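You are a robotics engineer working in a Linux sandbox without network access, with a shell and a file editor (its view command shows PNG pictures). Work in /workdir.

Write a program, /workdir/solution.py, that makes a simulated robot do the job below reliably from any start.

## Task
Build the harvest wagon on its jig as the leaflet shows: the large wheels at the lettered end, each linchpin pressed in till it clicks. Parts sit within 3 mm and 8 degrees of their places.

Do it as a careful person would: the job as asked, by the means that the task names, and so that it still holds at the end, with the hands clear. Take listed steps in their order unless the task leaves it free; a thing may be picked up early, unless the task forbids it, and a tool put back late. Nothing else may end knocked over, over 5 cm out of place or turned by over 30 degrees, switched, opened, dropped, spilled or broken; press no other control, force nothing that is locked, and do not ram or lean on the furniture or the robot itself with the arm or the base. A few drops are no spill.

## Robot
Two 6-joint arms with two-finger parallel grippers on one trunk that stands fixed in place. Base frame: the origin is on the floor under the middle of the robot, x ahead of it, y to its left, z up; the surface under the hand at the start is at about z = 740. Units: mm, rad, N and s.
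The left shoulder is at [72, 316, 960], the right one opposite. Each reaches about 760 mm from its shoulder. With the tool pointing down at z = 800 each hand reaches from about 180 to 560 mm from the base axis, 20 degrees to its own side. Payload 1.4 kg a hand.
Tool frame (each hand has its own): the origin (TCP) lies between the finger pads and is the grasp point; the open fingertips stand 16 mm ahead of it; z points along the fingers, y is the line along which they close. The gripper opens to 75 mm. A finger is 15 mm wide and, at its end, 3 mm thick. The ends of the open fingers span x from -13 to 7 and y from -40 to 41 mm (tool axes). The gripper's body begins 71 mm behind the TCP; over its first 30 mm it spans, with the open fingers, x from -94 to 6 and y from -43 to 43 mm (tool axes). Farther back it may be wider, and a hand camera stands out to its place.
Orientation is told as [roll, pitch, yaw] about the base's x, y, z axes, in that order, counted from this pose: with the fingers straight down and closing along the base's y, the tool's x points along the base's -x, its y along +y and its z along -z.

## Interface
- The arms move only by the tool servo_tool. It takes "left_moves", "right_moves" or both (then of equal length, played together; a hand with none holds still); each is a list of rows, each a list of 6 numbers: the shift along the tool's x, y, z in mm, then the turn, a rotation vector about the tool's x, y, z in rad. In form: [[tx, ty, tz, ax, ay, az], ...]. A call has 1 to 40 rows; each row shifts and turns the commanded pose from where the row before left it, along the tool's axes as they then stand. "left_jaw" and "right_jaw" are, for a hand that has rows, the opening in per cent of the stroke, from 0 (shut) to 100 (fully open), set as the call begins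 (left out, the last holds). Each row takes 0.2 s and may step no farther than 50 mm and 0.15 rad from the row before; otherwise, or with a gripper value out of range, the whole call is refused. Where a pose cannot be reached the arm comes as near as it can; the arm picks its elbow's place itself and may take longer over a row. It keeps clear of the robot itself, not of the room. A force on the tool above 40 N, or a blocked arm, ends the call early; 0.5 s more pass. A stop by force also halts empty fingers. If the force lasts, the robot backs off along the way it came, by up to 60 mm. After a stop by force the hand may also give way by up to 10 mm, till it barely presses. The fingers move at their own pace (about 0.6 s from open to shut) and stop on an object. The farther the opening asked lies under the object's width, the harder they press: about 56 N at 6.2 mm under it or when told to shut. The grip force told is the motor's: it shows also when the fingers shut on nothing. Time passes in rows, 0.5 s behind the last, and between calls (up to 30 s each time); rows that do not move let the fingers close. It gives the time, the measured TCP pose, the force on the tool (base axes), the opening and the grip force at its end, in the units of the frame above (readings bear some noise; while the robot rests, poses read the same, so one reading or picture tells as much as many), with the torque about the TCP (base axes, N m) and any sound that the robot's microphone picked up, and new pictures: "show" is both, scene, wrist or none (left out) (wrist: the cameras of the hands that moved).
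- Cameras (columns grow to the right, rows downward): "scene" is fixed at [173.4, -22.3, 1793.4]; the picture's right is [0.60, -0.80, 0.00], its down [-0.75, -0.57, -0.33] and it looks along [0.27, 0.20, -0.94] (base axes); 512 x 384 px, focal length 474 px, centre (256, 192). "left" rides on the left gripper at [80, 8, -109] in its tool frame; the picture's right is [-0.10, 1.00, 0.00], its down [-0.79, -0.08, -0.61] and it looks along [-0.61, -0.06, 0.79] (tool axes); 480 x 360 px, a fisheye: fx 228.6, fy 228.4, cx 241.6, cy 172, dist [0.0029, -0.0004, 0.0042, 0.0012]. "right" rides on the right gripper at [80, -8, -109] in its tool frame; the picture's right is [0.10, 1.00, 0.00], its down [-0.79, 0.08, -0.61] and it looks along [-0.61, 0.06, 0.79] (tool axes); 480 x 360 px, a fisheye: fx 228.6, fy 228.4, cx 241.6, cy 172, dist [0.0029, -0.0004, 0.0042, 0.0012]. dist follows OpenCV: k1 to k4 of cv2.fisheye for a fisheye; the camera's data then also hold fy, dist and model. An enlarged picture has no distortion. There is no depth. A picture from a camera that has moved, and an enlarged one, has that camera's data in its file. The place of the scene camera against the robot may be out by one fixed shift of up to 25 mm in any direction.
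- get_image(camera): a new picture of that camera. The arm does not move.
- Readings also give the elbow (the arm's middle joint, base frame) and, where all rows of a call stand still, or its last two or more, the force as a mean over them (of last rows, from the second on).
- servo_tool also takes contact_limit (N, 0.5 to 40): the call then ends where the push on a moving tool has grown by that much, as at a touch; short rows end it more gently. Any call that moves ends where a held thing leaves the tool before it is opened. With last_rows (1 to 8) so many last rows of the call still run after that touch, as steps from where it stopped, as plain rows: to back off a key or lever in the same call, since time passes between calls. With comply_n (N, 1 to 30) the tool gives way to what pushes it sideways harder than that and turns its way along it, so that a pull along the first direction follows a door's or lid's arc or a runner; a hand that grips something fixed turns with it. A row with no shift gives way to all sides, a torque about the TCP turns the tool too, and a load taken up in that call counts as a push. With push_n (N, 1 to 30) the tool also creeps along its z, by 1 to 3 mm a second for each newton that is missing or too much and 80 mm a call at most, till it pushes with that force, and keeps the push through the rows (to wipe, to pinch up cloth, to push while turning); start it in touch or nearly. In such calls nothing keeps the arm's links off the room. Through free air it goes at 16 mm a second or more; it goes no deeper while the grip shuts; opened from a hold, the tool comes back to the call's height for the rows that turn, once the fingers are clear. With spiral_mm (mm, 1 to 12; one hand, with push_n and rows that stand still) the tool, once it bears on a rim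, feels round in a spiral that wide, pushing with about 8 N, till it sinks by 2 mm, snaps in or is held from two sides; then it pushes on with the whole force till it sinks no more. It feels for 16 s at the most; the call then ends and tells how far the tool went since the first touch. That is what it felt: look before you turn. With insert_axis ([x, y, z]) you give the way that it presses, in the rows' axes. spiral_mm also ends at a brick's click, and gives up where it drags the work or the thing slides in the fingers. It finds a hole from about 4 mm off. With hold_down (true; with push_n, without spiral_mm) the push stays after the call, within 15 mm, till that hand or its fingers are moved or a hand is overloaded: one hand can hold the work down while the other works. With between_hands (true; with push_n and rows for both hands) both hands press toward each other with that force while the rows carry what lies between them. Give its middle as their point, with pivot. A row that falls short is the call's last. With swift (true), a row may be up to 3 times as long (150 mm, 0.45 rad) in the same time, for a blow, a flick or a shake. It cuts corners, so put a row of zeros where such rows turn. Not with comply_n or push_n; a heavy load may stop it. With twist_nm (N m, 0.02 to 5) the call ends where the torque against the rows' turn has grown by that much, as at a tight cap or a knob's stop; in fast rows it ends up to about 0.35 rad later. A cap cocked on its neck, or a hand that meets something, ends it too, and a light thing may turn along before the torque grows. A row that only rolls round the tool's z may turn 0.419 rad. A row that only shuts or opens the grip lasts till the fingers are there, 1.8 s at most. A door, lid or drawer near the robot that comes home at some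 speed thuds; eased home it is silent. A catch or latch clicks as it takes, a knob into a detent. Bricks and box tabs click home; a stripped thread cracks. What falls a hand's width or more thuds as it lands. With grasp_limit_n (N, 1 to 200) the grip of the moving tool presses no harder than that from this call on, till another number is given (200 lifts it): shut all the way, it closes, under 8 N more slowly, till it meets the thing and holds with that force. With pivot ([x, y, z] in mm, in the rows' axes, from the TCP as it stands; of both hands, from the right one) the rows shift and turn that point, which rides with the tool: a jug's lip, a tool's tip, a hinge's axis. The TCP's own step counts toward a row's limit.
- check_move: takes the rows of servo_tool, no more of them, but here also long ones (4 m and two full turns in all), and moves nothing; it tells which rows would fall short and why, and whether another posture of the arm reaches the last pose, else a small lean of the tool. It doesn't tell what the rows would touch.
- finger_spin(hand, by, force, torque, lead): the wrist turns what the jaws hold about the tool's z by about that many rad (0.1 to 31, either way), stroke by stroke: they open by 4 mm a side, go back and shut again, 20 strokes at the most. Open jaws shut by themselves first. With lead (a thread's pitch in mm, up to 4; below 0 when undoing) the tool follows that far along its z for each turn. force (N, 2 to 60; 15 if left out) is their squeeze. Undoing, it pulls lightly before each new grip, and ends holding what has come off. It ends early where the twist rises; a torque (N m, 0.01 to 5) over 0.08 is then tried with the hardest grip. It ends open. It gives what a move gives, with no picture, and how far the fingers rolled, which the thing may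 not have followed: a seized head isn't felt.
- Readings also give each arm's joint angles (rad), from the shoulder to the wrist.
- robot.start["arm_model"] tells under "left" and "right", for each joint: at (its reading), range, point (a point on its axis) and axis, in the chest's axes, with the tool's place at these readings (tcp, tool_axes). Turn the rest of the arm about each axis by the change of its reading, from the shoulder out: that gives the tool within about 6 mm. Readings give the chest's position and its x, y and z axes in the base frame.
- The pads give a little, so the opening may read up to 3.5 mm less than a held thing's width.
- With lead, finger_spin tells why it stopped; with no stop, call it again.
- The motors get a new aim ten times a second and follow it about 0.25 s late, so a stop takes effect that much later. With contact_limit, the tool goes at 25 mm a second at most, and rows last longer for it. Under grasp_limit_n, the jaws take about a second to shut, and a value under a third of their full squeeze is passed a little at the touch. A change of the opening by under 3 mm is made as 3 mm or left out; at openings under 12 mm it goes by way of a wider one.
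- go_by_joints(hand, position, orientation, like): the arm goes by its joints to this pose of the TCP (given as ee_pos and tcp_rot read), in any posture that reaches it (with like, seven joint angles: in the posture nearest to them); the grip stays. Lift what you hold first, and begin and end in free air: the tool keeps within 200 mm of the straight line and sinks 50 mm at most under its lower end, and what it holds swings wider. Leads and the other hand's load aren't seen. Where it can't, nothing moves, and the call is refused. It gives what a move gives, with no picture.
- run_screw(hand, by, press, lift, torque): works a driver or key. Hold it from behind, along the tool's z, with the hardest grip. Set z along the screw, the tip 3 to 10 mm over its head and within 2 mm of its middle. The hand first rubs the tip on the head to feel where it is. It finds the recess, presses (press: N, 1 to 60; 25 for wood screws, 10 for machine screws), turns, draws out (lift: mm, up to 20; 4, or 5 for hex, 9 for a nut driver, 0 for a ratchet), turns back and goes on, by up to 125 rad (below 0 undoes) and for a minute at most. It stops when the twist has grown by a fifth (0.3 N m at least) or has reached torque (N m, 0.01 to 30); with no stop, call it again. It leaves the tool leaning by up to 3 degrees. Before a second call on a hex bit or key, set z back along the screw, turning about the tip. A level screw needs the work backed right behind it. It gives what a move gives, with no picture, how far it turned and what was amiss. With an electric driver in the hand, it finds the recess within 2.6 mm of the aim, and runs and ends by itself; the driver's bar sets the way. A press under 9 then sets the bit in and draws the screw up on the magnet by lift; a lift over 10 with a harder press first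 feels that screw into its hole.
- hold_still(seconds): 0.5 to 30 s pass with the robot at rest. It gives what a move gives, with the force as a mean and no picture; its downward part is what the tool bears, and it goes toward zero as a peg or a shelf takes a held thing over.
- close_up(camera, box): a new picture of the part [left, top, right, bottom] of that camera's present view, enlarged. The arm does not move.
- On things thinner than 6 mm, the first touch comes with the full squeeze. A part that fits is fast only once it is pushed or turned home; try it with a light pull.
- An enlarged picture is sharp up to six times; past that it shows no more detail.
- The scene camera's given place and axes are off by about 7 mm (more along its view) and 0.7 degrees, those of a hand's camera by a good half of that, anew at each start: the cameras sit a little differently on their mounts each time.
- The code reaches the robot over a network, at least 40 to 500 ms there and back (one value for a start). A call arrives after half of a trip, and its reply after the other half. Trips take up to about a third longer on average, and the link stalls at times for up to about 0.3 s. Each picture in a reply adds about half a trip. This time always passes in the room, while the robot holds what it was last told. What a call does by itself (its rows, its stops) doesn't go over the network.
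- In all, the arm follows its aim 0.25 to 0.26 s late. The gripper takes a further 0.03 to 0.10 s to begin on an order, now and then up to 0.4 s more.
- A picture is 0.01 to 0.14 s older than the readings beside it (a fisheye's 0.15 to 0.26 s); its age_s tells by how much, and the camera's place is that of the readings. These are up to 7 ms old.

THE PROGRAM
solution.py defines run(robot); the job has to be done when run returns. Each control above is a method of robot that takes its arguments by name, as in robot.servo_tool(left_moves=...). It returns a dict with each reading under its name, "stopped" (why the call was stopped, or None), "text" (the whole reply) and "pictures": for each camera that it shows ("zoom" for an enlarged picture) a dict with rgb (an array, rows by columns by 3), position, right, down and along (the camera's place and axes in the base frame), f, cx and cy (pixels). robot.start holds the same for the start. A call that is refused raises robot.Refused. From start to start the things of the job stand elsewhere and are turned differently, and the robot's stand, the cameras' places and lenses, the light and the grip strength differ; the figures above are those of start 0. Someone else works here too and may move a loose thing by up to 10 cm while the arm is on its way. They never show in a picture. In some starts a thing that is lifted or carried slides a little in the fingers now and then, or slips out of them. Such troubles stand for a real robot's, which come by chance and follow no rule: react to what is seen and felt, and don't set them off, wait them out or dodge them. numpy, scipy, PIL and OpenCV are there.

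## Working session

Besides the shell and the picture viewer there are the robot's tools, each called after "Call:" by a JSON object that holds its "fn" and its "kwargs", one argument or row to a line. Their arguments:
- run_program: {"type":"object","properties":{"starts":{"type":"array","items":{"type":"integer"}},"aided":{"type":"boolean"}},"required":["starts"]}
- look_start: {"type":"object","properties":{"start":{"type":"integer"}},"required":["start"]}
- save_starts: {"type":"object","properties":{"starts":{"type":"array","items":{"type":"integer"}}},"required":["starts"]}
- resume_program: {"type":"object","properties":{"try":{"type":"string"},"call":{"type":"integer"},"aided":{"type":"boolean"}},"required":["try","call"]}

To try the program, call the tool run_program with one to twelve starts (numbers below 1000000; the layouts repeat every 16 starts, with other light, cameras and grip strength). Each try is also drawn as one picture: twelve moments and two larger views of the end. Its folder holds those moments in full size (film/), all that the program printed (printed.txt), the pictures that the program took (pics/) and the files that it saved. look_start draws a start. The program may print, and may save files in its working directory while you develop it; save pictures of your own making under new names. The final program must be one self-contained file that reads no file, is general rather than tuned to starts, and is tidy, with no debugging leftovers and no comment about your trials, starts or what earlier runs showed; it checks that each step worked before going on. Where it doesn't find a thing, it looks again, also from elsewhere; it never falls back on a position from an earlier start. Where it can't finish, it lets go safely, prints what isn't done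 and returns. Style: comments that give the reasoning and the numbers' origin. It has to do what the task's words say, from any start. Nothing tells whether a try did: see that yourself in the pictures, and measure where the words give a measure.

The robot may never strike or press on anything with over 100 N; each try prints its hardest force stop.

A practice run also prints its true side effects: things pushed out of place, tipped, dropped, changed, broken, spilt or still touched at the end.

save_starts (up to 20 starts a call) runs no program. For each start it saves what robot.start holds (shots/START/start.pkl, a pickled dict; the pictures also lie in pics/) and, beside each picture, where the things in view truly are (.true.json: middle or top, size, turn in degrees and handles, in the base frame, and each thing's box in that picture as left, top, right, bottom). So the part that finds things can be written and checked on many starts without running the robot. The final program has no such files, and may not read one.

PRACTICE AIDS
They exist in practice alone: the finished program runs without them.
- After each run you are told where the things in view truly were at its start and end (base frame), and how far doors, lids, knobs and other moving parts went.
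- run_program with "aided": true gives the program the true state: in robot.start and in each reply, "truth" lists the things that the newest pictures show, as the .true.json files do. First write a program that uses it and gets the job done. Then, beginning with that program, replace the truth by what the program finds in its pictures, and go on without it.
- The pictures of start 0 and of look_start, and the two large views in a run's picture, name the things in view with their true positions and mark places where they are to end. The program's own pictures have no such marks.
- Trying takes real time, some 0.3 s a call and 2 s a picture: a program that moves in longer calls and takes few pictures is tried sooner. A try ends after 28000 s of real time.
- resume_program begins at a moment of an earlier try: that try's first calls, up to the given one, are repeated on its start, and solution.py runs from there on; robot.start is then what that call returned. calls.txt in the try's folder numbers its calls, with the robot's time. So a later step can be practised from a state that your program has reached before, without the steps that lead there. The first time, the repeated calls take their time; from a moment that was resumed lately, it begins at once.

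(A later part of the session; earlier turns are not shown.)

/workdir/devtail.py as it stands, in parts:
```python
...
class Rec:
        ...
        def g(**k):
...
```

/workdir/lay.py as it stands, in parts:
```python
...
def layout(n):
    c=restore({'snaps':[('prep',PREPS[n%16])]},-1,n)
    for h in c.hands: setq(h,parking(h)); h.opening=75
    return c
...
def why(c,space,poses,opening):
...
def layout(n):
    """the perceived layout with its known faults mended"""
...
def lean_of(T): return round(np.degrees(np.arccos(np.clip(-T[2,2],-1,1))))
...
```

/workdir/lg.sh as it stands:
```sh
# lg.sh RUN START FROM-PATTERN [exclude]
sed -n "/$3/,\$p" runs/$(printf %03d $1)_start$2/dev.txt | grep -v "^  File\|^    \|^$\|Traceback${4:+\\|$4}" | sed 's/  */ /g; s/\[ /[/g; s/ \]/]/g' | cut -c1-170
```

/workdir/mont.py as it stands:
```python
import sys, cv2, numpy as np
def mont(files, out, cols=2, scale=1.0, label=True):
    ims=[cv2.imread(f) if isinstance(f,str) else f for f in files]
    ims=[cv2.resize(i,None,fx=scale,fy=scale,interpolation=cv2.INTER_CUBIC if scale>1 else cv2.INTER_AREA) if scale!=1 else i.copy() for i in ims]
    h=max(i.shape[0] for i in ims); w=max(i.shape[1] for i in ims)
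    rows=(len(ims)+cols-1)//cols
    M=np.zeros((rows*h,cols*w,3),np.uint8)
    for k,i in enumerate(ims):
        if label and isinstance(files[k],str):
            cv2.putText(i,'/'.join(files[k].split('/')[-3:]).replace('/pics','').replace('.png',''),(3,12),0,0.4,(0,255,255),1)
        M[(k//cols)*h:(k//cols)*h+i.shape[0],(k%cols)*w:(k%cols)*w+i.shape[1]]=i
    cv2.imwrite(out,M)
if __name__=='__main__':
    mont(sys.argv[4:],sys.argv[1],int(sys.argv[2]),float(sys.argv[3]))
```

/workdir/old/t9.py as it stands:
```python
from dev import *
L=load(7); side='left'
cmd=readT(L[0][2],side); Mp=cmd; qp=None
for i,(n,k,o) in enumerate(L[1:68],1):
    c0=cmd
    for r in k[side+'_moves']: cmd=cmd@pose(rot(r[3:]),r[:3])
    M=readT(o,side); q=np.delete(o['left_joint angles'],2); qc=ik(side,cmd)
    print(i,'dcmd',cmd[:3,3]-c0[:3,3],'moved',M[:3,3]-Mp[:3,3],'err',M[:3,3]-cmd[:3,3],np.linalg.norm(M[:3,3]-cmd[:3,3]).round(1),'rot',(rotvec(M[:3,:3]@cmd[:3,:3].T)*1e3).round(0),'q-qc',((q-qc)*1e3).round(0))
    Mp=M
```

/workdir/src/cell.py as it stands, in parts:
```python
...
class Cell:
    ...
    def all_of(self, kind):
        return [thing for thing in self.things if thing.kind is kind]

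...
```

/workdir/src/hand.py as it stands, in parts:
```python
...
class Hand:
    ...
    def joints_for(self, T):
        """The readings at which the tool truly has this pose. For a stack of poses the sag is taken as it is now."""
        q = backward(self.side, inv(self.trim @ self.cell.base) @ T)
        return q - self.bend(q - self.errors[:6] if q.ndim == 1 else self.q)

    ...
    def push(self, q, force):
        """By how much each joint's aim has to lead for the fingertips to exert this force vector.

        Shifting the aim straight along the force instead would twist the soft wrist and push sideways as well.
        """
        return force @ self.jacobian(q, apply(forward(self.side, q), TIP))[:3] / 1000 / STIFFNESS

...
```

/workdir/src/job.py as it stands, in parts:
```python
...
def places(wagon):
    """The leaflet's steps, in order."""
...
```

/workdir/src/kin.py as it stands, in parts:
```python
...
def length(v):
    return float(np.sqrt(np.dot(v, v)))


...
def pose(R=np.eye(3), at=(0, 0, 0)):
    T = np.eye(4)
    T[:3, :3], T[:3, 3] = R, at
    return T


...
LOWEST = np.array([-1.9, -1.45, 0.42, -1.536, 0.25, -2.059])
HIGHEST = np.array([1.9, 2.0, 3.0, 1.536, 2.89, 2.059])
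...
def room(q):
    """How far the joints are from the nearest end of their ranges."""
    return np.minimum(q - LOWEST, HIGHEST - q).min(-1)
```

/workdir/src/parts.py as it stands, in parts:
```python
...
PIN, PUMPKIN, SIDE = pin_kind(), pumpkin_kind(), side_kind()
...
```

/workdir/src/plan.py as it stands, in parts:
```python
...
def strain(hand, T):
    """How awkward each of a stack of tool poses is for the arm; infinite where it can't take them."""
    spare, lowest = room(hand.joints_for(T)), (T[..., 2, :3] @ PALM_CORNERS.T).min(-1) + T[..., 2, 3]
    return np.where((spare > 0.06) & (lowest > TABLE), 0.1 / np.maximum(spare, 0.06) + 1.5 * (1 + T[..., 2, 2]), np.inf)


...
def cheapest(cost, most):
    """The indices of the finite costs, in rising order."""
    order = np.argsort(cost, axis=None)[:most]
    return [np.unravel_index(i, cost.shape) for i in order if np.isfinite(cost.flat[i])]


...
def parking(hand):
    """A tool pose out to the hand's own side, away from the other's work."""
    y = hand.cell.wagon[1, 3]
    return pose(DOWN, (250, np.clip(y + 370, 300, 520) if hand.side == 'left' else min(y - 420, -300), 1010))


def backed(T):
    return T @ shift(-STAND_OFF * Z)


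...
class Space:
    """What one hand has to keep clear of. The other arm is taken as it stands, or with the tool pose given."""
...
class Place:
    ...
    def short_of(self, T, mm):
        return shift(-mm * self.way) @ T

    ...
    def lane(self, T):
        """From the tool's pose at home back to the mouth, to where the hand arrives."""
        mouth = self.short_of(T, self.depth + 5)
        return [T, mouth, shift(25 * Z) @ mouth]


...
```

Call:
{"fn": "run_program", "kwargs": {
  "starts": [16,25,27,23]
}}

```text
start 16: the program ran to its end; ended at 454 s after 219 calls; force stops 0; side effects: none; picture: runs/030_start16/film.png
truly, at the start (base frame, mm): large wheel middle [469.0, 406.0, 775.0], turned 160.0 degrees; small wheel middle [572.0, 368.0, 769.0], turned -20.0 degrees; stake side middle [544.0, 442.0, 769.0], turned -110.0 degrees; large wheel middle [410.0, 33.0, 775.0], turned 178.0 degrees; small wheel middle [520.0, 30.0, 769.0], turned -2.0 degrees; stake side middle [466.0, -28.0, 769.0], turned -92.0 degrees; wagon pumpkin middle [507.0, -170.0, 766.0], turned -131.0 degrees; linchpin middle [299.0, 202.0, 757.0], turned -98.0 degrees; linchpin middle [436.0, 300.0, 745.0], turned -118.0 degrees; linchpin middle [351.0, 225.0, 745.0], turned -82.0 degrees; linchpin middle [321.0, 61.0, 745.0], turned 103.0 degrees; brown kit box inner wall middle [430.0, -318.0, 741.0], turned to 0.0 degrees (shut 90.0, open 0.0); brown kit box wall top middle [430.0, -345.0, 741.0], turned to -0.0 degrees (shut 90.0, open 0.0); brown kit box front wall middle [430.0, -373.0, 741.0], turned to -0.0 degrees (shut 90.0, open 0.0); brown kit box right front ear middle [319.0, -371.0, 741.0], turned to -0.0 degrees (shut 90.0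, open 0.0); brown kit box left front ear middle [541.0, -371.0, 741.0], turned to -0.0 degrees (shut 90.0, open 0.0)
truly, at the end (base frame, mm): large wheel middle [418.0, 227.0, 775.0], turned 0.0 degrees; small wheel middle [572.0, 367.0, 769.0], turned -20.0 degrees; stake side middle [543.0, 441.0, 769.0], turned -110.0 degrees; large wheel middle [418.0, 113.0, 776.0], turned 180.0 degrees; small wheel middle [520.0, 30.0, 769.0], turned -1.0 degrees; stake side middle [466.0, -28.0, 769.0], turned -92.0 degrees; wagon pumpkin middle [507.0, -170.0, 766.0], turned -131.0 degrees; linchpin middle [418.0, 247.0, 782.0], turned -71.0 degrees; linchpin middle [436.0, 300.0, 745.0], turned -118.0 degrees; linchpin middle [351.0, 225.0, 745.0], turned -82.0 degrees; linchpin middle [418.0, 94.0, 782.0], turned 132.0 degrees; wagon bed middle [508.0, 170.0, 805.0], turned -90.0 degrees; wheel rack middle [467.0, 2.0, 748.0], turned -92.0 degrees; linchpin block middle [295.0, 180.0, 748.0], turned -98.0 degrees; wheel rack middle [533.0, 413.0, 748.0], turned -110.0 degrees; wagon leaflet middle [787.0, 84.0, 873.0], turned -101.0 degrees
truly, parts that move: brown kit box inner wall turns from 90 (shut) to 0 (open) degrees: 0 at the start, 0 to 0 on the way, 0 at the end; brown kit box wall top turns from 90 (shut) to 0 (open) degrees: -0 at the start, -0 to -0 on the way, -0 at the end; brown kit box front wall turns from 90 (shut) to 0 (open) degrees: -0 at the start, -0 to -0 on the way, -0 at the end; brown kit box right front ear turns from 90 (shut) to 0 (open) degrees: -0 at the start, -0 to -0 on the way, -0 at the end; brown kit box left front ear turns from 90 (shut) to 0 (open) degrees: -0 at the start, -0 to -0 on the way, -0 at the end; brown kit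 box right side turns from 90 (shut) to 0 (open) degrees: 0 at the start, 0 to 0 on the way, 0 at the end

start 25: the program ran to its end; ended at 367 s after 173 calls; force stops 0; side effects: none; picture: runs/030_start25/film.png
truly, at the start (base frame, mm): large wheel middle [468.0, 234.0, 775.0], turned 173.0 degrees; small wheel middle [577.0, 222.0, 769.0], turned -7.0 degrees; stake side middle [532.0, 287.0, 769.0], turned -97.0 degrees; large wheel middle [389.0, -66.0, 775.0], turned 172.0 degrees; small wheel middle [498.0, -82.0, 769.0], turned -8.0 degrees; stake side middle [438.0, -134.0, 769.0], turned -98.0 degrees; wagon pumpkin middle [610.0, -155.0, 766.0], turned -173.0 degrees; linchpin middle [316.0, 224.0, 745.0], turned 47.0 degrees; linchpin middle [366.0, 261.0, 745.0], turned -129.0 degrees; linchpin middle [261.0, 26.0, 745.0], turned 169.0 degrees; linchpin middle [288.0, -73.0, 745.0], turned -131.0 degrees; brown kit box right front ear middle [319.0, -471.0, 741.0], turned to -0.0 degrees (shut 90.0, open 0.0); brown kit box inner wall middle [430.0, -418.0, 741.0], turned to 0.0 degrees (shut 90.0, open 0.0); brown kit box wall top middle [430.0, -445.0, 741.0], turned to -0.0 degrees (shut 90.0, open 0.0); brown kit box front wall middle [430.0, -473.0, 741.0], turned to -0.0 degrees (shut 90.0, open 0.0); linchpin block middle [320.0, 70.0, 748.0], turned -90.0 degrees
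truly, at the end (base frame, mm): large wheel middle [420.0, 129.0, 775.0], turned -1.0 degrees; small wheel middle [577.0, 222.0, 769.0], turned -7.0 degrees; stake side middle [532.0, 287.0, 769.0], turned -97.0 degrees; large wheel middle [419.0, 13.0, 775.0], turned 179.0 degrees; small wheel middle [498.0, -82.0, 769.0], turned -8.0 degrees; stake side middle [438.0, -133.0, 769.0], turned -99.0 degrees; wagon pumpkin middle [610.0, -155.0, 766.0], turned -173.0 degrees; linchpin middle [420.0, 147.0, 782.0], turned 91.0 degrees; linchpin middle [366.0, 261.0, 745.0], turned -129.0 degrees; linchpin middle [261.0, 26.0, 745.0], turned 169.0 degrees; linchpin middle [288.0, -73.0, 745.0], turned -131.0 degrees; linchpin block middle [320.0, 70.0, 748.0], turned -90.0 degrees; wheel rack middle [443.0, -104.0, 748.0], turned -99.0 degrees; wagon bed middle [509.0, 70.0, 805.0], turned -91.0 degrees; brown kit box right front ear middle [319.0, -471.0, 741.0], turned to -0.0 degrees (shut 90.0, open 0.0); brown kit box inner wall middle [430.0, -418.0, 741.0], turned to 0.0 degrees (shut 90.0, open 0.0)
truly, parts that move: brown kit box right front ear turns from 90 (shut) to 0 (open) degrees: -0 at the start, -0 to -0 on the way, -0 at the end; brown kit box inner wall turns from 90 (shut) to 0 (open) degrees: 0 at the start, 0 to 0 on the way, 0 at the end; brown kit box wall top turns from 90 (shut) to 0 (open) degrees: -0 at the start, -0 to -0 on the way, -0 at the end; brown kit box front wall turns from 90 (shut) to 0 (open) degrees: -0 at the start, -0 to -0 on the way, -0 at the end; brown kit box right side turns from 90 (shut) to 0 (open) degrees: 0 at the start, 0 to 0 on the way, 0 at the end
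CRASH <run_path>.Trouble: the linchpin is not where it was

start 27: the program ran to its end; ended at 452 s after 228 calls; force stops 0; side effects: none; picture: runs/030_start27/film.png
truly, at the start (base frame, mm): large wheel middle [376.0, 319.0, 775.0], turned -171.0 degrees; small wheel middle [485.0, 335.0, 769.0], turned 8.0 degrees; stake side middle [425.0, 387.0, 769.0], turned -82.0 degrees; large wheel middle [454.0, -6.0, 775.0], turned 160.0 degrees; small wheel middle [558.0, -44.0, 769.0], turned -20.0 degrees; stake side middle [488.0, -82.0, 769.0], turned -110.0 degrees; wagon pumpkin middle [695.0, 20.0, 766.0], turned 164.0 degrees; linchpin middle [334.0, 199.0, 745.0], turned 43.0 degrees; linchpin middle [381.0, 237.0, 757.0], turned -89.0 degrees; linchpin middle [382.0, 149.0, 757.0], turned -89.0 degrees; linchpin middle [321.0, 53.0, 745.0], turned 56.0 degrees; brown kit box right front ear middle [369.0, -371.0, 741.0], turned to -0.0 degrees (shut 90.0, open 0.0); linchpin block middle [382.0, 171.0, 748.0], turned -89.0 degrees; brown kit box right side middle [369.0, -478.0, 741.0], turned to 0.0 degrees (shut 90.0, open 0.0); wheel rack middle [429.0, 357.0, 748.0], turned -82.0 degrees; brown kit box front wall middle [480.0, -373.0, 741.0], turned to -0.0 degrees (shut 90.0, open 0.0)
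truly, at the end (base frame, mm): large wheel middle [469.0, 228.0, 776.0], turned 0.0 degrees; small wheel middle [485.0, 335.0, 769.0], turned 8.0 degrees; stake side middle [425.0, 387.0, 769.0], turned -82.0 degrees; large wheel middle [468.0, 113.0, 775.0], turned 180.0 degrees; small wheel middle [558.0, -44.0, 769.0], turned -20.0 degrees; stake side middle [488.0, -82.0, 769.0], turned -111.0 degrees; wagon pumpkin middle [695.0, 20.0, 766.0], turned 164.0 degrees; linchpin middle [334.0, 199.0, 745.0], turned 43.0 degrees; linchpin middle [381.0, 237.0, 757.0], turned -90.0 degrees; linchpin middle [469.0, 247.0, 782.0], turned 12.0 degrees; linchpin middle [468.0, 94.0, 782.0], turned -71.0 degrees; wagon bed middle [558.0, 170.0, 805.0], turned -90.0 degrees; wheel rack middle [499.0, -54.0, 748.0], turned -111.0 degrees; linchpin block middle [381.0, 171.0, 748.0], turned -90.0 degrees; wheel rack middle [429.0, 357.0, 748.0], turned -82.0 degrees; wagon leaflet middle [864.0, 168.0, 873.0], turned -88.0 degrees
truly, parts that move: brown kit box right front ear turns from 90 (shut) to 0 (open) degrees: -0 at the start, -0 to -0 on the way, -0 at the end; brown kit box right side turns from 90 (shut) to 0 (open) degrees: 0 at the start, 0 to 0 on the way, 0 at the end; brown kit box front wall turns from 90 (shut) to 0 (open) degrees: -0 at the start, -0 to -0 on the way, -0 at the end; brown kit box wall top turns from 90 (shut) to 0 (open) degrees: -0 at the start, -0 to -0 on the way, -0 at the end; brown kit box inner wall turns from 90 (shut) to 0 (open) degrees: 0 at the start, 0 to 0 on the way, 0 at the end

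start 23: the program ran to its end; ended at 110 s after 68 calls; force stops 0; side effects: none; picture: runs/030_start23/film.png
truly, at the start (base frame, mm): large wheel middle [375.0, 437.0, 775.0], turned 152.0 degrees; small wheel middle [472.0, 385.0, 769.0], turned -28.0 degrees; stake side middle [454.0, 463.0, 769.0], turned -118.0 degrees; large wheel middle [338.0, 89.0, 775.0], turned 174.0 degrees; small wheel middle [447.0, 77.0, 769.0], turned -6.0 degrees; stake side middle [389.0, 23.0, 769.0], turned -96.0 degrees; wagon pumpkin middle [602.0, -37.0, 766.0], turned 43.0 degrees; linchpin middle [254.0, 383.0, 745.0], turned -157.0 degrees; linchpin middle [305.0, 375.0, 745.0], turned 89.0 degrees; linchpin middle [324.0, 220.0, 757.0], turned -89.0 degrees; linchpin middle [294.0, 197.0, 745.0], turned 176.0 degrees; brown kit box wall top middle [430.0, -295.0, 741.0], turned to -0.0 degrees (shut 90.0, open 0.0); brown kit box front wall middle [430.0, -323.0, 741.0], turned to -0.0 degrees (shut 90.0, open 0.0); brown kit box inner wall middle [430.0, -268.0, 741.0], turned to 0.0 degrees (shut 90.0, open 0.0); brown kit box right front ear middle [319.0, -321.0, 741.0], turned to -0.0 degrees (shut 90.0, open 0.0); brown kit box middle [430.0, -428.0, 741.0], turned 180.0 degrees
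truly, at the end (base frame, mm): large wheel middle [375.0, 437.0, 775.0], turned 152.0 degrees; small wheel middle [472.0, 385.0, 769.0], turned -28.0 degrees; stake side middle [454.0, 463.0, 769.0], turned -118.0 degrees; large wheel middle [338.0, 89.0, 775.0], turned 174.0 degrees; small wheel middle [447.0, 77.0, 769.0], turned -6.0 degrees; stake side middle [389.0, 23.0, 769.0], turned -96.0 degrees; wagon pumpkin middle [602.0, -37.0, 766.0], turned 43.0 degrees; linchpin middle [254.0, 383.0, 745.0], turned -157.0 degrees; linchpin middle [305.0, 375.0, 745.0], turned 89.0 degrees; linchpin middle [324.0, 220.0, 757.0], turned -89.0 degrees; linchpin middle [294.0, 197.0, 745.0], turned 176.0 degrees; wheel rack middle [440.0, 436.0, 748.0], turned -118.0 degrees; wagon bed middle [508.0, 220.0, 805.0], turned -90.0 degrees; linchpin block middle [324.0, 242.0, 748.0], turned -89.0 degrees; brown kit box right front ear middle [319.0, -321.0, 741.0], turned to -0.0 degrees (shut 90.0, open 0.0); brown kit box right side middle [319.0, -428.0, 741.0], turned to 0.0 degrees (shut 90.0, open 0.0)
truly, parts that move: brown kit box wall top turns from 90 (shut) to 0 (open) degrees: -0 at the start, -0 to -0 on the way, -0 at the end; brown kit box front wall turns from 90 (shut) to 0 (open) degrees: -0 at the start, -0 to -0 on the way, -0 at the end; brown kit box inner wall turns from 90 (shut) to 0 (open) degrees: 0 at the start, 0 to 0 on the way, 0 at the end; brown kit box right front ear turns from 90 (shut) to 0 (open) degrees: -0 at the start, -0 to -0 on the way, -0 at the end; brown kit box right side turns from 90 (shut) to 0 (open) degrees: 0 at the start, 0 to 0 on the way, 0 at the end
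CRASH <run_path>.Trouble: the large wheel is not where it was
```

```bash
cd /workdir; for s in 16 25 27 23; do echo "#### $s"; sed -n '/===== rear left linchpin/,$p' runs/030_start$s/dev.txt | grep -v "fit \|settle\|  at \|grip\|opening" | cut -c1-150; done
```

```text
#### 16
[114 216s] ===== rear left linchpin
[114 216s] pick linchpin [287.33 213.01 756.9 ] left lean 0.0 [ 0.  0. 11.] 11
[124 242s] insert rear left linchpin left lean 0.0 q [0.13 0.65 1.69 0.76 1.59 0.24]
[125 245s] steady right [ -9.3 -30.   68. ] lean 34.0
[132 265s]    bear [ -9.17 -29.69  69.23] force [0.7 0.6 5.7]
[140 275s]    miss [-0.51  0.35  0.  ] short 20.43 tilt [ 0.45 -2.54  0.16]
[141 285s]    miss [0.47 0.09 0.  ] short 9.48 tilt [-0.23 -0.22  0.13]
[143 285s]    miss [ 0.18 -0.04  0.  ] short 9.69 tilt [-0.34  0.35  0.05]
[144 290s]    stroke 4 [0.6 0.7 3. ] [-2.8 -2.4  5.7]
[146 290s]    miss [ 0.12 -0.07  0.  ] short 5.68 tilt [-0.39  0.31  0.18]
[147 296s]    stroke 10 [ 5.  -1.8  1. ] [9.1 7.4 4.2]
[149 296s]    miss [ 0.12 -0.08  0.  ] short 4.65 tilt [-0.27 -0.19  0.08]
[150 302s]    stroke 16 [ 5.9 -0.9  2.4] [-2.9 -3.   4.1]
[152 302s]    miss [ 0.13 -0.1   0.  ] short 3.49 tilt [-0.52 -0.1   0.17]
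[153 308s] TEXT ['heard: snap'] None
[153 308s]    stroke 21 [ 8.6 -1.4 -1.5] [1.8 1.8 5.4]
[156 311s]    miss [-0.87 -0.8   0.  ] short -0.47 tilt [-0.31 -0.09  0.18]
[158 316s] ===== rear right linchpin
[158 316s] pick linchpin [308.3   70.29 745.53] left lean 0.0 [-0. -0. -9.] 3.2
[169 346s] hand over [365.51   6.74 885.87] leans [np.float64(54.0), np.float64(70.0)] [ 0.  0. 11.] 11
[187 384s] insert rear right linchpin right lean 33.0 q [0.58 1.24 0.78 1.14 1.02 1.6 ]
[188 388s] steady left [49.6 30.  68. ] lean 15.0
[195 408s]    bear [50.41 30.65 69.34] force [-1.6  0.6  5.2]
[203 417s]    miss [1.09 0.2  0.  ] short 22.56 tilt [-0.17  0.04 -0.14]
[205 428s]    miss [-0.55  0.81  0.  ] short 10.4 tilt [0.41 0.16 0.04]
[207 428s]    miss [0.05 0.03 0.  ] short 9.75 tilt [-0.05 -0.14  0.07]
[208 434s]    stroke 4 [-6.7 -4.5  1.1] [-2.6  0.5  4. ]
[210 434s]    miss [0.04 0.04 0.  ] short 5.17 tilt [ 0.86  0.65 -0.12]
[211 440s]    stroke 10 [ 9.9  3.6 -0.7] [ 3.2 -0.7  5.5]
[213 440s]    miss [ 0.06 -0.07  0.  ] short 3.2 tilt [ 0.46  0.37 -0.3 ]
[214 446s] TEXT ['heard: snap'] None
[214 446s]    stroke 16 [-10.4  -5.1   0.3] [ 9.9 -2.9  5.8]
[217 449s]    miss [ 1.81 -2.87  0.  ] short -1.55 tilt [ 0.14 -0.04 -0.01]
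[219 454s] real 528 cpu 30 pictures 107
#### 25
[123 235s] ===== rear left linchpin
[123 235s] pick linchpin [329.77 233.89 745.32] left lean 30.0 [0.  0.  7.5] 11
[134 264s] insert rear left linchpin left lean 61.0 q [ 0.08  0.57  2.14  0.08  0.58 -1.2 ]
[135 270s] steady right [ -9.3 -30.   68. ] lean 30.0
[142 291s]    bear [ -7.79 -29.77  69.06] force [4.7 2.2 6.7]
[151 305s]    miss [0.27 0.63 0.  ] short 17.69 tilt [-0.43  0.26  0.12]
[152 315s]    miss [-0.45 -1.12  0.  ] short 9.24 tilt [-0.84  0.28 -0.09]
[154 315s]    miss [ 0.2  -0.36  0.  ] short 9.4 tilt [-0.62  0.3   0.15]
[155 321s]    stroke 4 [-2.5  0.6  3. ] [-2.7 -0.8  3.9]
[157 321s]    miss [ 0.22 -0.18  0.  ] short 5.98 tilt [-0.8   0.13  0.06]
[158 327s]    stroke 10 [0.9 1.6 2.2] [10.4  4.8  5.4]
[160 327s]    miss [ 0.23 -0.33  0.  ] short 4.91 tilt [-1.21 -0.03  0.2 ]
[161 333s]    stroke 16 [-3.4  0.   0.9] [-12.6  -5.6   5.3]
[163 333s]    miss [ 0.25 -0.32  0.  ] short 3.76 tilt [-0.5  -0.16  0.06]
[164 339s] TEXT ['heard: snap'] None
[164 339s]    stroke 21 [ 2.  -0.1 -0.6] [-11.7  -4.5   4.8]
[167 342s]    miss [0.95 1.19 0.  ] short -0.19 tilt [-0.13 -0.14 -0.04]
[169 347s] ===== rear right linchpin
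[169 347s] pick linchpin [310.24 -65.43 745.48] left lean 15.0 [-0. -0. -9.] 3.2
[173 366s] Traceback (most recent call last):
  File "solution.py", line 1796, in dev_run
    main(job)
    ~~~~^^^^^
  File "solution.py", line 1811, in main
    say('=====',PL[k].name); job.fit_part(PL[k]); snap(job,k)
                             ~~~~~~~~~~~~^^^^^^^
  File "solution.py", line 1727, in fit_part
    self.pick(plan.thing, *pick)
    ~~~~~~~~~^^^^^^^^^^^^^^^^^^^
  File "solution.py", line 1583, in pick
    self.look_at(hand, thing, 10)
    ~~~~~~~~~~~~^^^^^^^^^^^^^^^^^
  File "solution.py", line 1529, in look_at
    raise Trouble(f'the {thing.kind.name} is not where it was')
<run_path>.Trouble: the linchpin is not where it was

[173 366s] real 420 cpu 33 pictures 95
#### 27
[110 200s] ===== rear left linchpin
[110 200s] pick linchpin [377.79 166.93 757.18] left lean 0.0 [ 0.  0. 11.] 11
[120 223s] insert rear left linchpin left lean 0.0 q [0.11 0.84 1.34 0.93 1.56 0.14]
[121 228s] steady right [ -9.3 -30.   68. ] lean 47.0
[128 248s]    bear [ -8.55 -29.62  71.  ] force [10.6  7.9  3.2]
[136 257s]    miss [1.4  0.15 0.  ] short 19.11 tilt [-0.06  0.17  0.01]
[137 266s]    miss [ 2.04 -0.26  0.  ] short 11.43 tilt [-0.09 -0.52  0.  ]
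[139 266s]    miss [ 1.26 -0.51  0.  ] short 11.65 tilt [ 0.01 -0.22  0.  ]
[140 271s]    stroke 4 [-3.2  0.7  3.5] [ 0.5 -0.2  6.4]
[142 271s]    miss [ 1.42 -0.53  0.  ] short 11.68 tilt [-0.21 -0.58 -0.  ]
[143 277s]    stroke 10 [-2.1 -0.1  1.1] [-7.  -5.3  4.9]
[145 277s]    miss [ 1.33 -0.48  0.  ] short 11.87 tilt [-0.04 -0.71 -0.08]
[145 277s]    NOT IN
[145 277s]    miss [ 1.33 -0.48  0.  ] short 11.87 tilt [-0.04 -0.71 -0.08]
[151 283s]    miss [-0.12 -0.98  0.  ] short 18.39 tilt [-0.14  0.43 -0.23]
[152 291s]    miss [ 0.14 -0.19  0.  ] short 8.32 tilt [-0.12 -0.14  0.05]
[154 291s]    miss [-0.05 -0.33  0.  ] short 8.3 tilt [-0.29  0.1   0.07]
[155 297s]    stroke 4 [ 1.3 -0.4  2.2] [-6.1 -5.3  6.4]
[157 297s]    miss [-0.08 -0.36  0.  ] short 4.33 tilt [ 0.04  0.26 -0.1 ]
[158 302s]    stroke 10 [ 3.2 -0.4  0.4] [1.8 1.8 5.3]
[160 302s]    miss [-0.06 -0.39  0.  ] short 3.2 tilt [-0.11  0.23 -0.01]
[161 308s]    stroke 16 [2.  0.6 0.7] [-6.1 -5.5  6.1]
[163 308s]    miss [ 0.02 -0.42  0.  ] short 2.06 tilt [ 0.08 -0.04 -0.22]
[164 314s] TEXT ['heard: snap'] None
[164 314s]    stroke 21 [-0.1  0.  -1.9] [-1.5 -1.3  7.6]
[167 316s]    miss [-0.24  0.84  0.  ] short -1.46 tilt [ 0.12 -0.1  -0.18]
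[169 321s] ===== rear right linchpin
[169 321s] pick linchpin [316.52  70.47 745.62] right lean 45.0 [0.  0.  7.5] 11
[180 350s] insert rear right linchpin right lean 45.0 q [0.5  1.35 0.69 0.98 0.8  1.67]
[181 357s] steady left [-9.3 30.  68. ] lean 15.0
[188 376s]    bear [-8.97 30.5  68.1 ] force [ 4.2 -0.5  5.7]
[197 390s]    miss [-0.66 -0.22  0.  ] short 15.77 tilt [-0.74  0.16  0.02]
[198 398s]    miss [0.41 2.53 0.  ] short 11.71 tilt [0.82 0.15 0.22]
[200 398s]    miss [1.23 1.63 0.  ] short 12.16 tilt [ 0.38 -0.13  0.13]
[201 403s]    stroke 4 [-6.2 -4.   2.9] [-12.2   3.1   3.9]
[203 403s]    miss [1.24 1.64 0.  ] short 12.13 tilt [1.34 1.24 0.12]
[204 409s]    stroke 10 [6.8 1.5 1.5] [1.9 0.5 5.7]
[206 409s]    miss [1.15 1.21 0.  ] short 12.01 tilt [ 1.66  0.35 -0.  ]
[206 409s]    NOT IN
[206 409s]    miss [1.15 1.21 0.  ] short 12.01 tilt [ 1.66  0.35 -0.  ]
[213 419s]    miss [-1.88  1.53  0.  ] short 17.24 tilt [-0.25  0.49  0.26]
[214 427s]    miss [-0.67  0.61  0.  ] short 8.75 tilt [0.48 0.1  0.18]
[216 427s]    miss [ 0.07 -0.33  0.  ] short 9.11 tilt [-0.36 -0.34  0.24]
[217 433s]    stroke 4 [ 5.8  1.9 -0.4] [12.2 -1.2  5.2]
[219 433s]    miss [ 0.01 -0.4   0.  ] short 5.65 tilt [0.74 0.66 0.09]
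[220 438s]    stroke 10 [ 9.   3.1 -1.4] [4.4 0.1 4.7]
[222 438s]    miss [ 0.02 -0.36  0.  ] short 4.06 tilt [0.28 0.75 0.2 ]
[223 444s] TEXT ['heard: snap'] None
[223 444s]    stroke 16 [ 3.   1.9 -0.3] [12.7 -1.4  5. ]
[226 447s]    miss [ 1.91 -2.75  0.  ] short -0.75 tilt [-0.34 -0.2   0.41]
[228 452s] real 619 cpu 29 pictures 116
#### 23
```

```bash
cd /workdir
bash lg.sh 30 23 "^\[.*rack" | tail -22; bash lg.sh 30 25 "rear right linchpin" | head; cat ov.py
```

```text
[64 98s] rack [389.99 60.8 745.26]
[64 98s] rack [434.66 443.14 744.9]
[64 98s] stake side [386.43 28.83 767.03]
[64 98s] large wheel [334.8 93.91 772.37]
[64 98s] small wheel [444.38 83. 765.91]
[64 98s] stake side [448.54 470.8 766.32]
[64 98s] large wheel [467.31 384.86 771.24]
[64 98s] pumpkin [600.23 -29.79 763.78]
[64 98s] small wheel [373.95 455.89 766.52]
[64 98s] missing [] /workdir/runs/030_start23
[64 98s] ===== rear left wheel
[64 98s] pick large wheel [459.14 390.03 774.46] left lean 7.0 [0. 0. 0.] 55.8
[68 110s] fit LARGE look_at pics [68] agree 0.36 n 107/317 move [-1.19 -1.21 -0.93] [0.29 -0.26 -1.48] sd [0.83 1.25 2.24]
<run_path>.Trouble: the large wheel is not where it was
[68 110s] real 120 cpu 13 pictures 45
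[169 347s] ===== rear right linchpin
[169 347s] pick linchpin [310.24 -65.43 745.48] left lean 15.0 [-0. -0. -9.] 3.2
[173 366s] fit PIN look_at pics [173] agree 0.28 n 21/84 move [-4.7 -1.45 0.64] [0.05 0. 0.58] sd [0.41 2. 2.44]
<run_path>.Trouble: the linchpin is not where it was
[173 366s] real 420 cpu 33 pictures 95
"""ov.py RUN START cols scale calls... : pictures with the fits' marks"""
import sys,glob,pickle,cv2,numpy as np
from mont import mont
d=glob.glob(f'runs/{int(sys.argv[1]):03d}_start{sys.argv[2]}')[0]; D=pickle.load(open(d+'/log.pkl','rb'))
files=sorted((f for f in glob.glob(d+'/pics/*.png') if '/000_' not in f),key=lambda f:int(f.split('/')[-1].split('_')[0]))
FILES={}
for i,l in enumerate(D['log']):
    if isinstance(l[2],dict):
        for c in l[2]['pictures']: FILES.setdefault(i+1,[]).append(files.pop(0))
FILES[0]=[d+'/pics/000_scene.png']
cols,k=int(sys.argv[3]),float(sys.argv[4]); ims=[]
for a in sys.argv[5:]:
    plain=a.endswith('p'); a=a.rstrip('p')
    for n in range(int(a.split('-')[0]),int(a.split('-')[-1])+1):
        for f in FILES.get(n,[]):
            im=cv2.resize(cv2.imread(f),None,fx=k,fy=k,interpolation=cv2.INTER_CUBIC if k>=1 else cv2.INTER_AREA)
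            for call,name,who,ag,P,F,N,S in ([] if plain else D['marks'] or []):
                if call==n and (who!='best_of' or ag>.55):
                    r=np.abs(((F-P)*N).sum(1))
                    for (u,v),g in zip(P,(r<1.2)&(S>.25)): cv2.circle(im,(int(((u+.5)*k-.5)*16),int(((v+.5)*k-.5)*16)),12,(255,120,0) if g else (255,0,255),-1,cv2.LINE_AA,4)
            cv2.putText(im,str(n),(3,14),0,0.5,(0,255,255),1); ims.append(im)
mont(ims,'v/a.png',cols,1); print(len(ims))
```

```bash
cd /workdir; export OMP_NUM_THREADS=1; cat > t21.py <<'EOF'
from lay import *
from collections import Counter
for n in map(int,sys.argv[1:]):
    c=layout(n); PL=places(c.wagon); place=PL[7]
    for pl in PL[:7]:
        th=min((t for t in c.all_of(pl.kind) if not t.mounted),key=lambda t:length(t.centre-pl.pose[:3,3])); th.pose=pl.pose; th.mounted=True
    holder,placer=c.hands
    tools=PIN.alike[:, None] @ np.array([g.tool for g in PIN.grasps if g.width==11]); poses=(place.pose@tools).reshape(-1,4,4)
    cost=np.maximum(strain(placer,poses),strain(placer,place.short_of(poses,13))); sp=Space(placer,parking(holder)); C=Counter()
    for i, in cheapest(cost,5000):
        q=placer.joints_for(poses[i]); e=q+placer.push(q,-31*Z)
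        w=why(c,sp,[poses[i],backed(poses[i])],15) or (why(c,sp,place.lane(poses[i]),15) and 'lane:'+why(c,sp,place.lane(poses[i]),15))
        C[(lean_of(poses[i]),w or ('OK' if room(e)>.02 else f'lead{np.argmin(np.minimum(e-LOWEST,HIGHEST-e))+1}'))]+=1
    print(n,sorted(C.items()))
EOF
python3 t21.py 0 1 4 5 8 14 | cut -c1-1500; cat t9.py
```

```text
0 [((45, 'OK'), 5), ((45, 'finger-small wheel[3]@0'), 8), ((45, 'palm-large wheel[0]@0'), 2), ((45, 'palm-stake side[1]@0'), 5), ((45, 'palm-stake side[2]@0'), 1), ((45, 'palm-stake side[3]@0'), 1), ((60, 'palm-large wheel[0]@0'), 6), ((60, 'palm-rack[0]@0'), 20), ((60, 'palm-stake side[0]@0'), 2), ((60, 'palm-stake side[1]@0'), 2)]
1 [((45, 'OK'), 2), ((45, 'finger-small wheel[3]@0'), 4), ((45, 'palm-stake side[3]@0'), 1), ((60, 'palm-large wheel[0]@0'), 2), ((60, 'palm-rack[0]@0'), 22)]
4 [((60, 'palm-rack[0]@0'), 17), ((60, 'palm-stake side[0]@0'), 1)]
5 [((45, 'OK'), 3), ((45, 'finger-small wheel[3]@0'), 6), ((45, 'palm-stake side[1]@0'), 1), ((45, 'palm-stake side[3]@0'), 1), ((60, 'finger-small wheel[3]@0'), 2), ((60, 'palm-large wheel[0]@0'), 4), ((60, 'palm-rack[0]@0'), 18), ((60, 'palm-stake side[0]@0'), 2)]
8 []
14 [((60, 'finger-small wheel[3]@0'), 9), ((60, 'palm-linchpin[0]@0'), 2), ((60, 'palm-rack[0]@0'), 7)]
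from lay import *
ims=[]
for n in range(16):
    c=layout(n); im=np.full((330,300,3),255,np.uint8)
    f=lambda p:np.c_[150-(p[:,1]-c.wagon[1,3]+40)/2.6,330-(p[:,0]-140)/1.9].astype(np.float32)
    def poly(b,col):
        for s in b[0]:
            P=apply(b[1],s.corners); P=np.c_[150-(P[:,1]-c.wagon[1,3]+40)/2.4,300-(P[:,0]-140)/2.4]
            cv2.fillConvexPoly(im,(cv2.convexHull(P.astype(np.float32))*16).astype(np.int32),col,cv2.LINE_AA,4)
    for t in c.all_of(RACK)+c.all_of(BLOCK): poly(t.body,(140,190,230))
    poly((WAGON,c.wagon),(60,60,200)); poly((CABINET,np.eye(4)),(90,90,90)); [poly(b,(220,220,220)) for b in c.leaflet]
    for t in c.things:
        if t.kind not in (RACK,BLOCK): poly(t.body,(0,0,0) if t.kind is PIN else (0,130,255) if t.kind is PUMPKIN else (120,120,120))
    cv2.putText(im,str(n),(3,14),0,.5,(255,0,0)); ims.append(im)
    out=[]
    for t in c.all_of(PIN):
        if t.pose[2,2]>.5: out.append('blk'); continue
        hb=np.r_[apply(t.pose,7.5*Z),0][None]
        d,b=min(((gap(hb,[b]),i) for i,b in enumerate(c.bodies(t)))); b=c.bodies(t)[b]
        out.append(f'{d:.0f}{bname(c,b)[:3]}{np.degrees(np.arccos(abs(t.pose[:3,2]@b[1][:3,0]))):.0f}' if d<29 else '-')
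    print(n,out)
mont(ims,'v/a.png',4,1)
```

```bash
cd /workdir; export OMP_NUM_THREADS=1; python3 t9.py
```

```text
0 ['-', '-', '26pin16', 'blk']
1 ['-', '-', '18pin35', '-']
2 ['-', '9pin14', '-', '-']
3 ['-', 'blk', '8pin20', '-']
4 ['19pin58', '-', '-', 'blk']
5 ['-', '-', '-', '-']
6 ['20pin47', '28lin90', '-', '-']
7 ['-', '7pin37', '-', 'blk']
8 ['20pin0', '24pin49', '24pin73', '-']
9 ['-', '-', '-', '-']
10 ['-', '-', '-', '11pin54']
11 ['-', '-', 'blk', 'blk']
12 ['-', '-', '-', '15pin23']
13 ['-', '-', 'blk', '-']
14 ['28pin8', '28pin45', '16pin13', '-']
15 ['-', '-', '20pin13', '15pin38']
```

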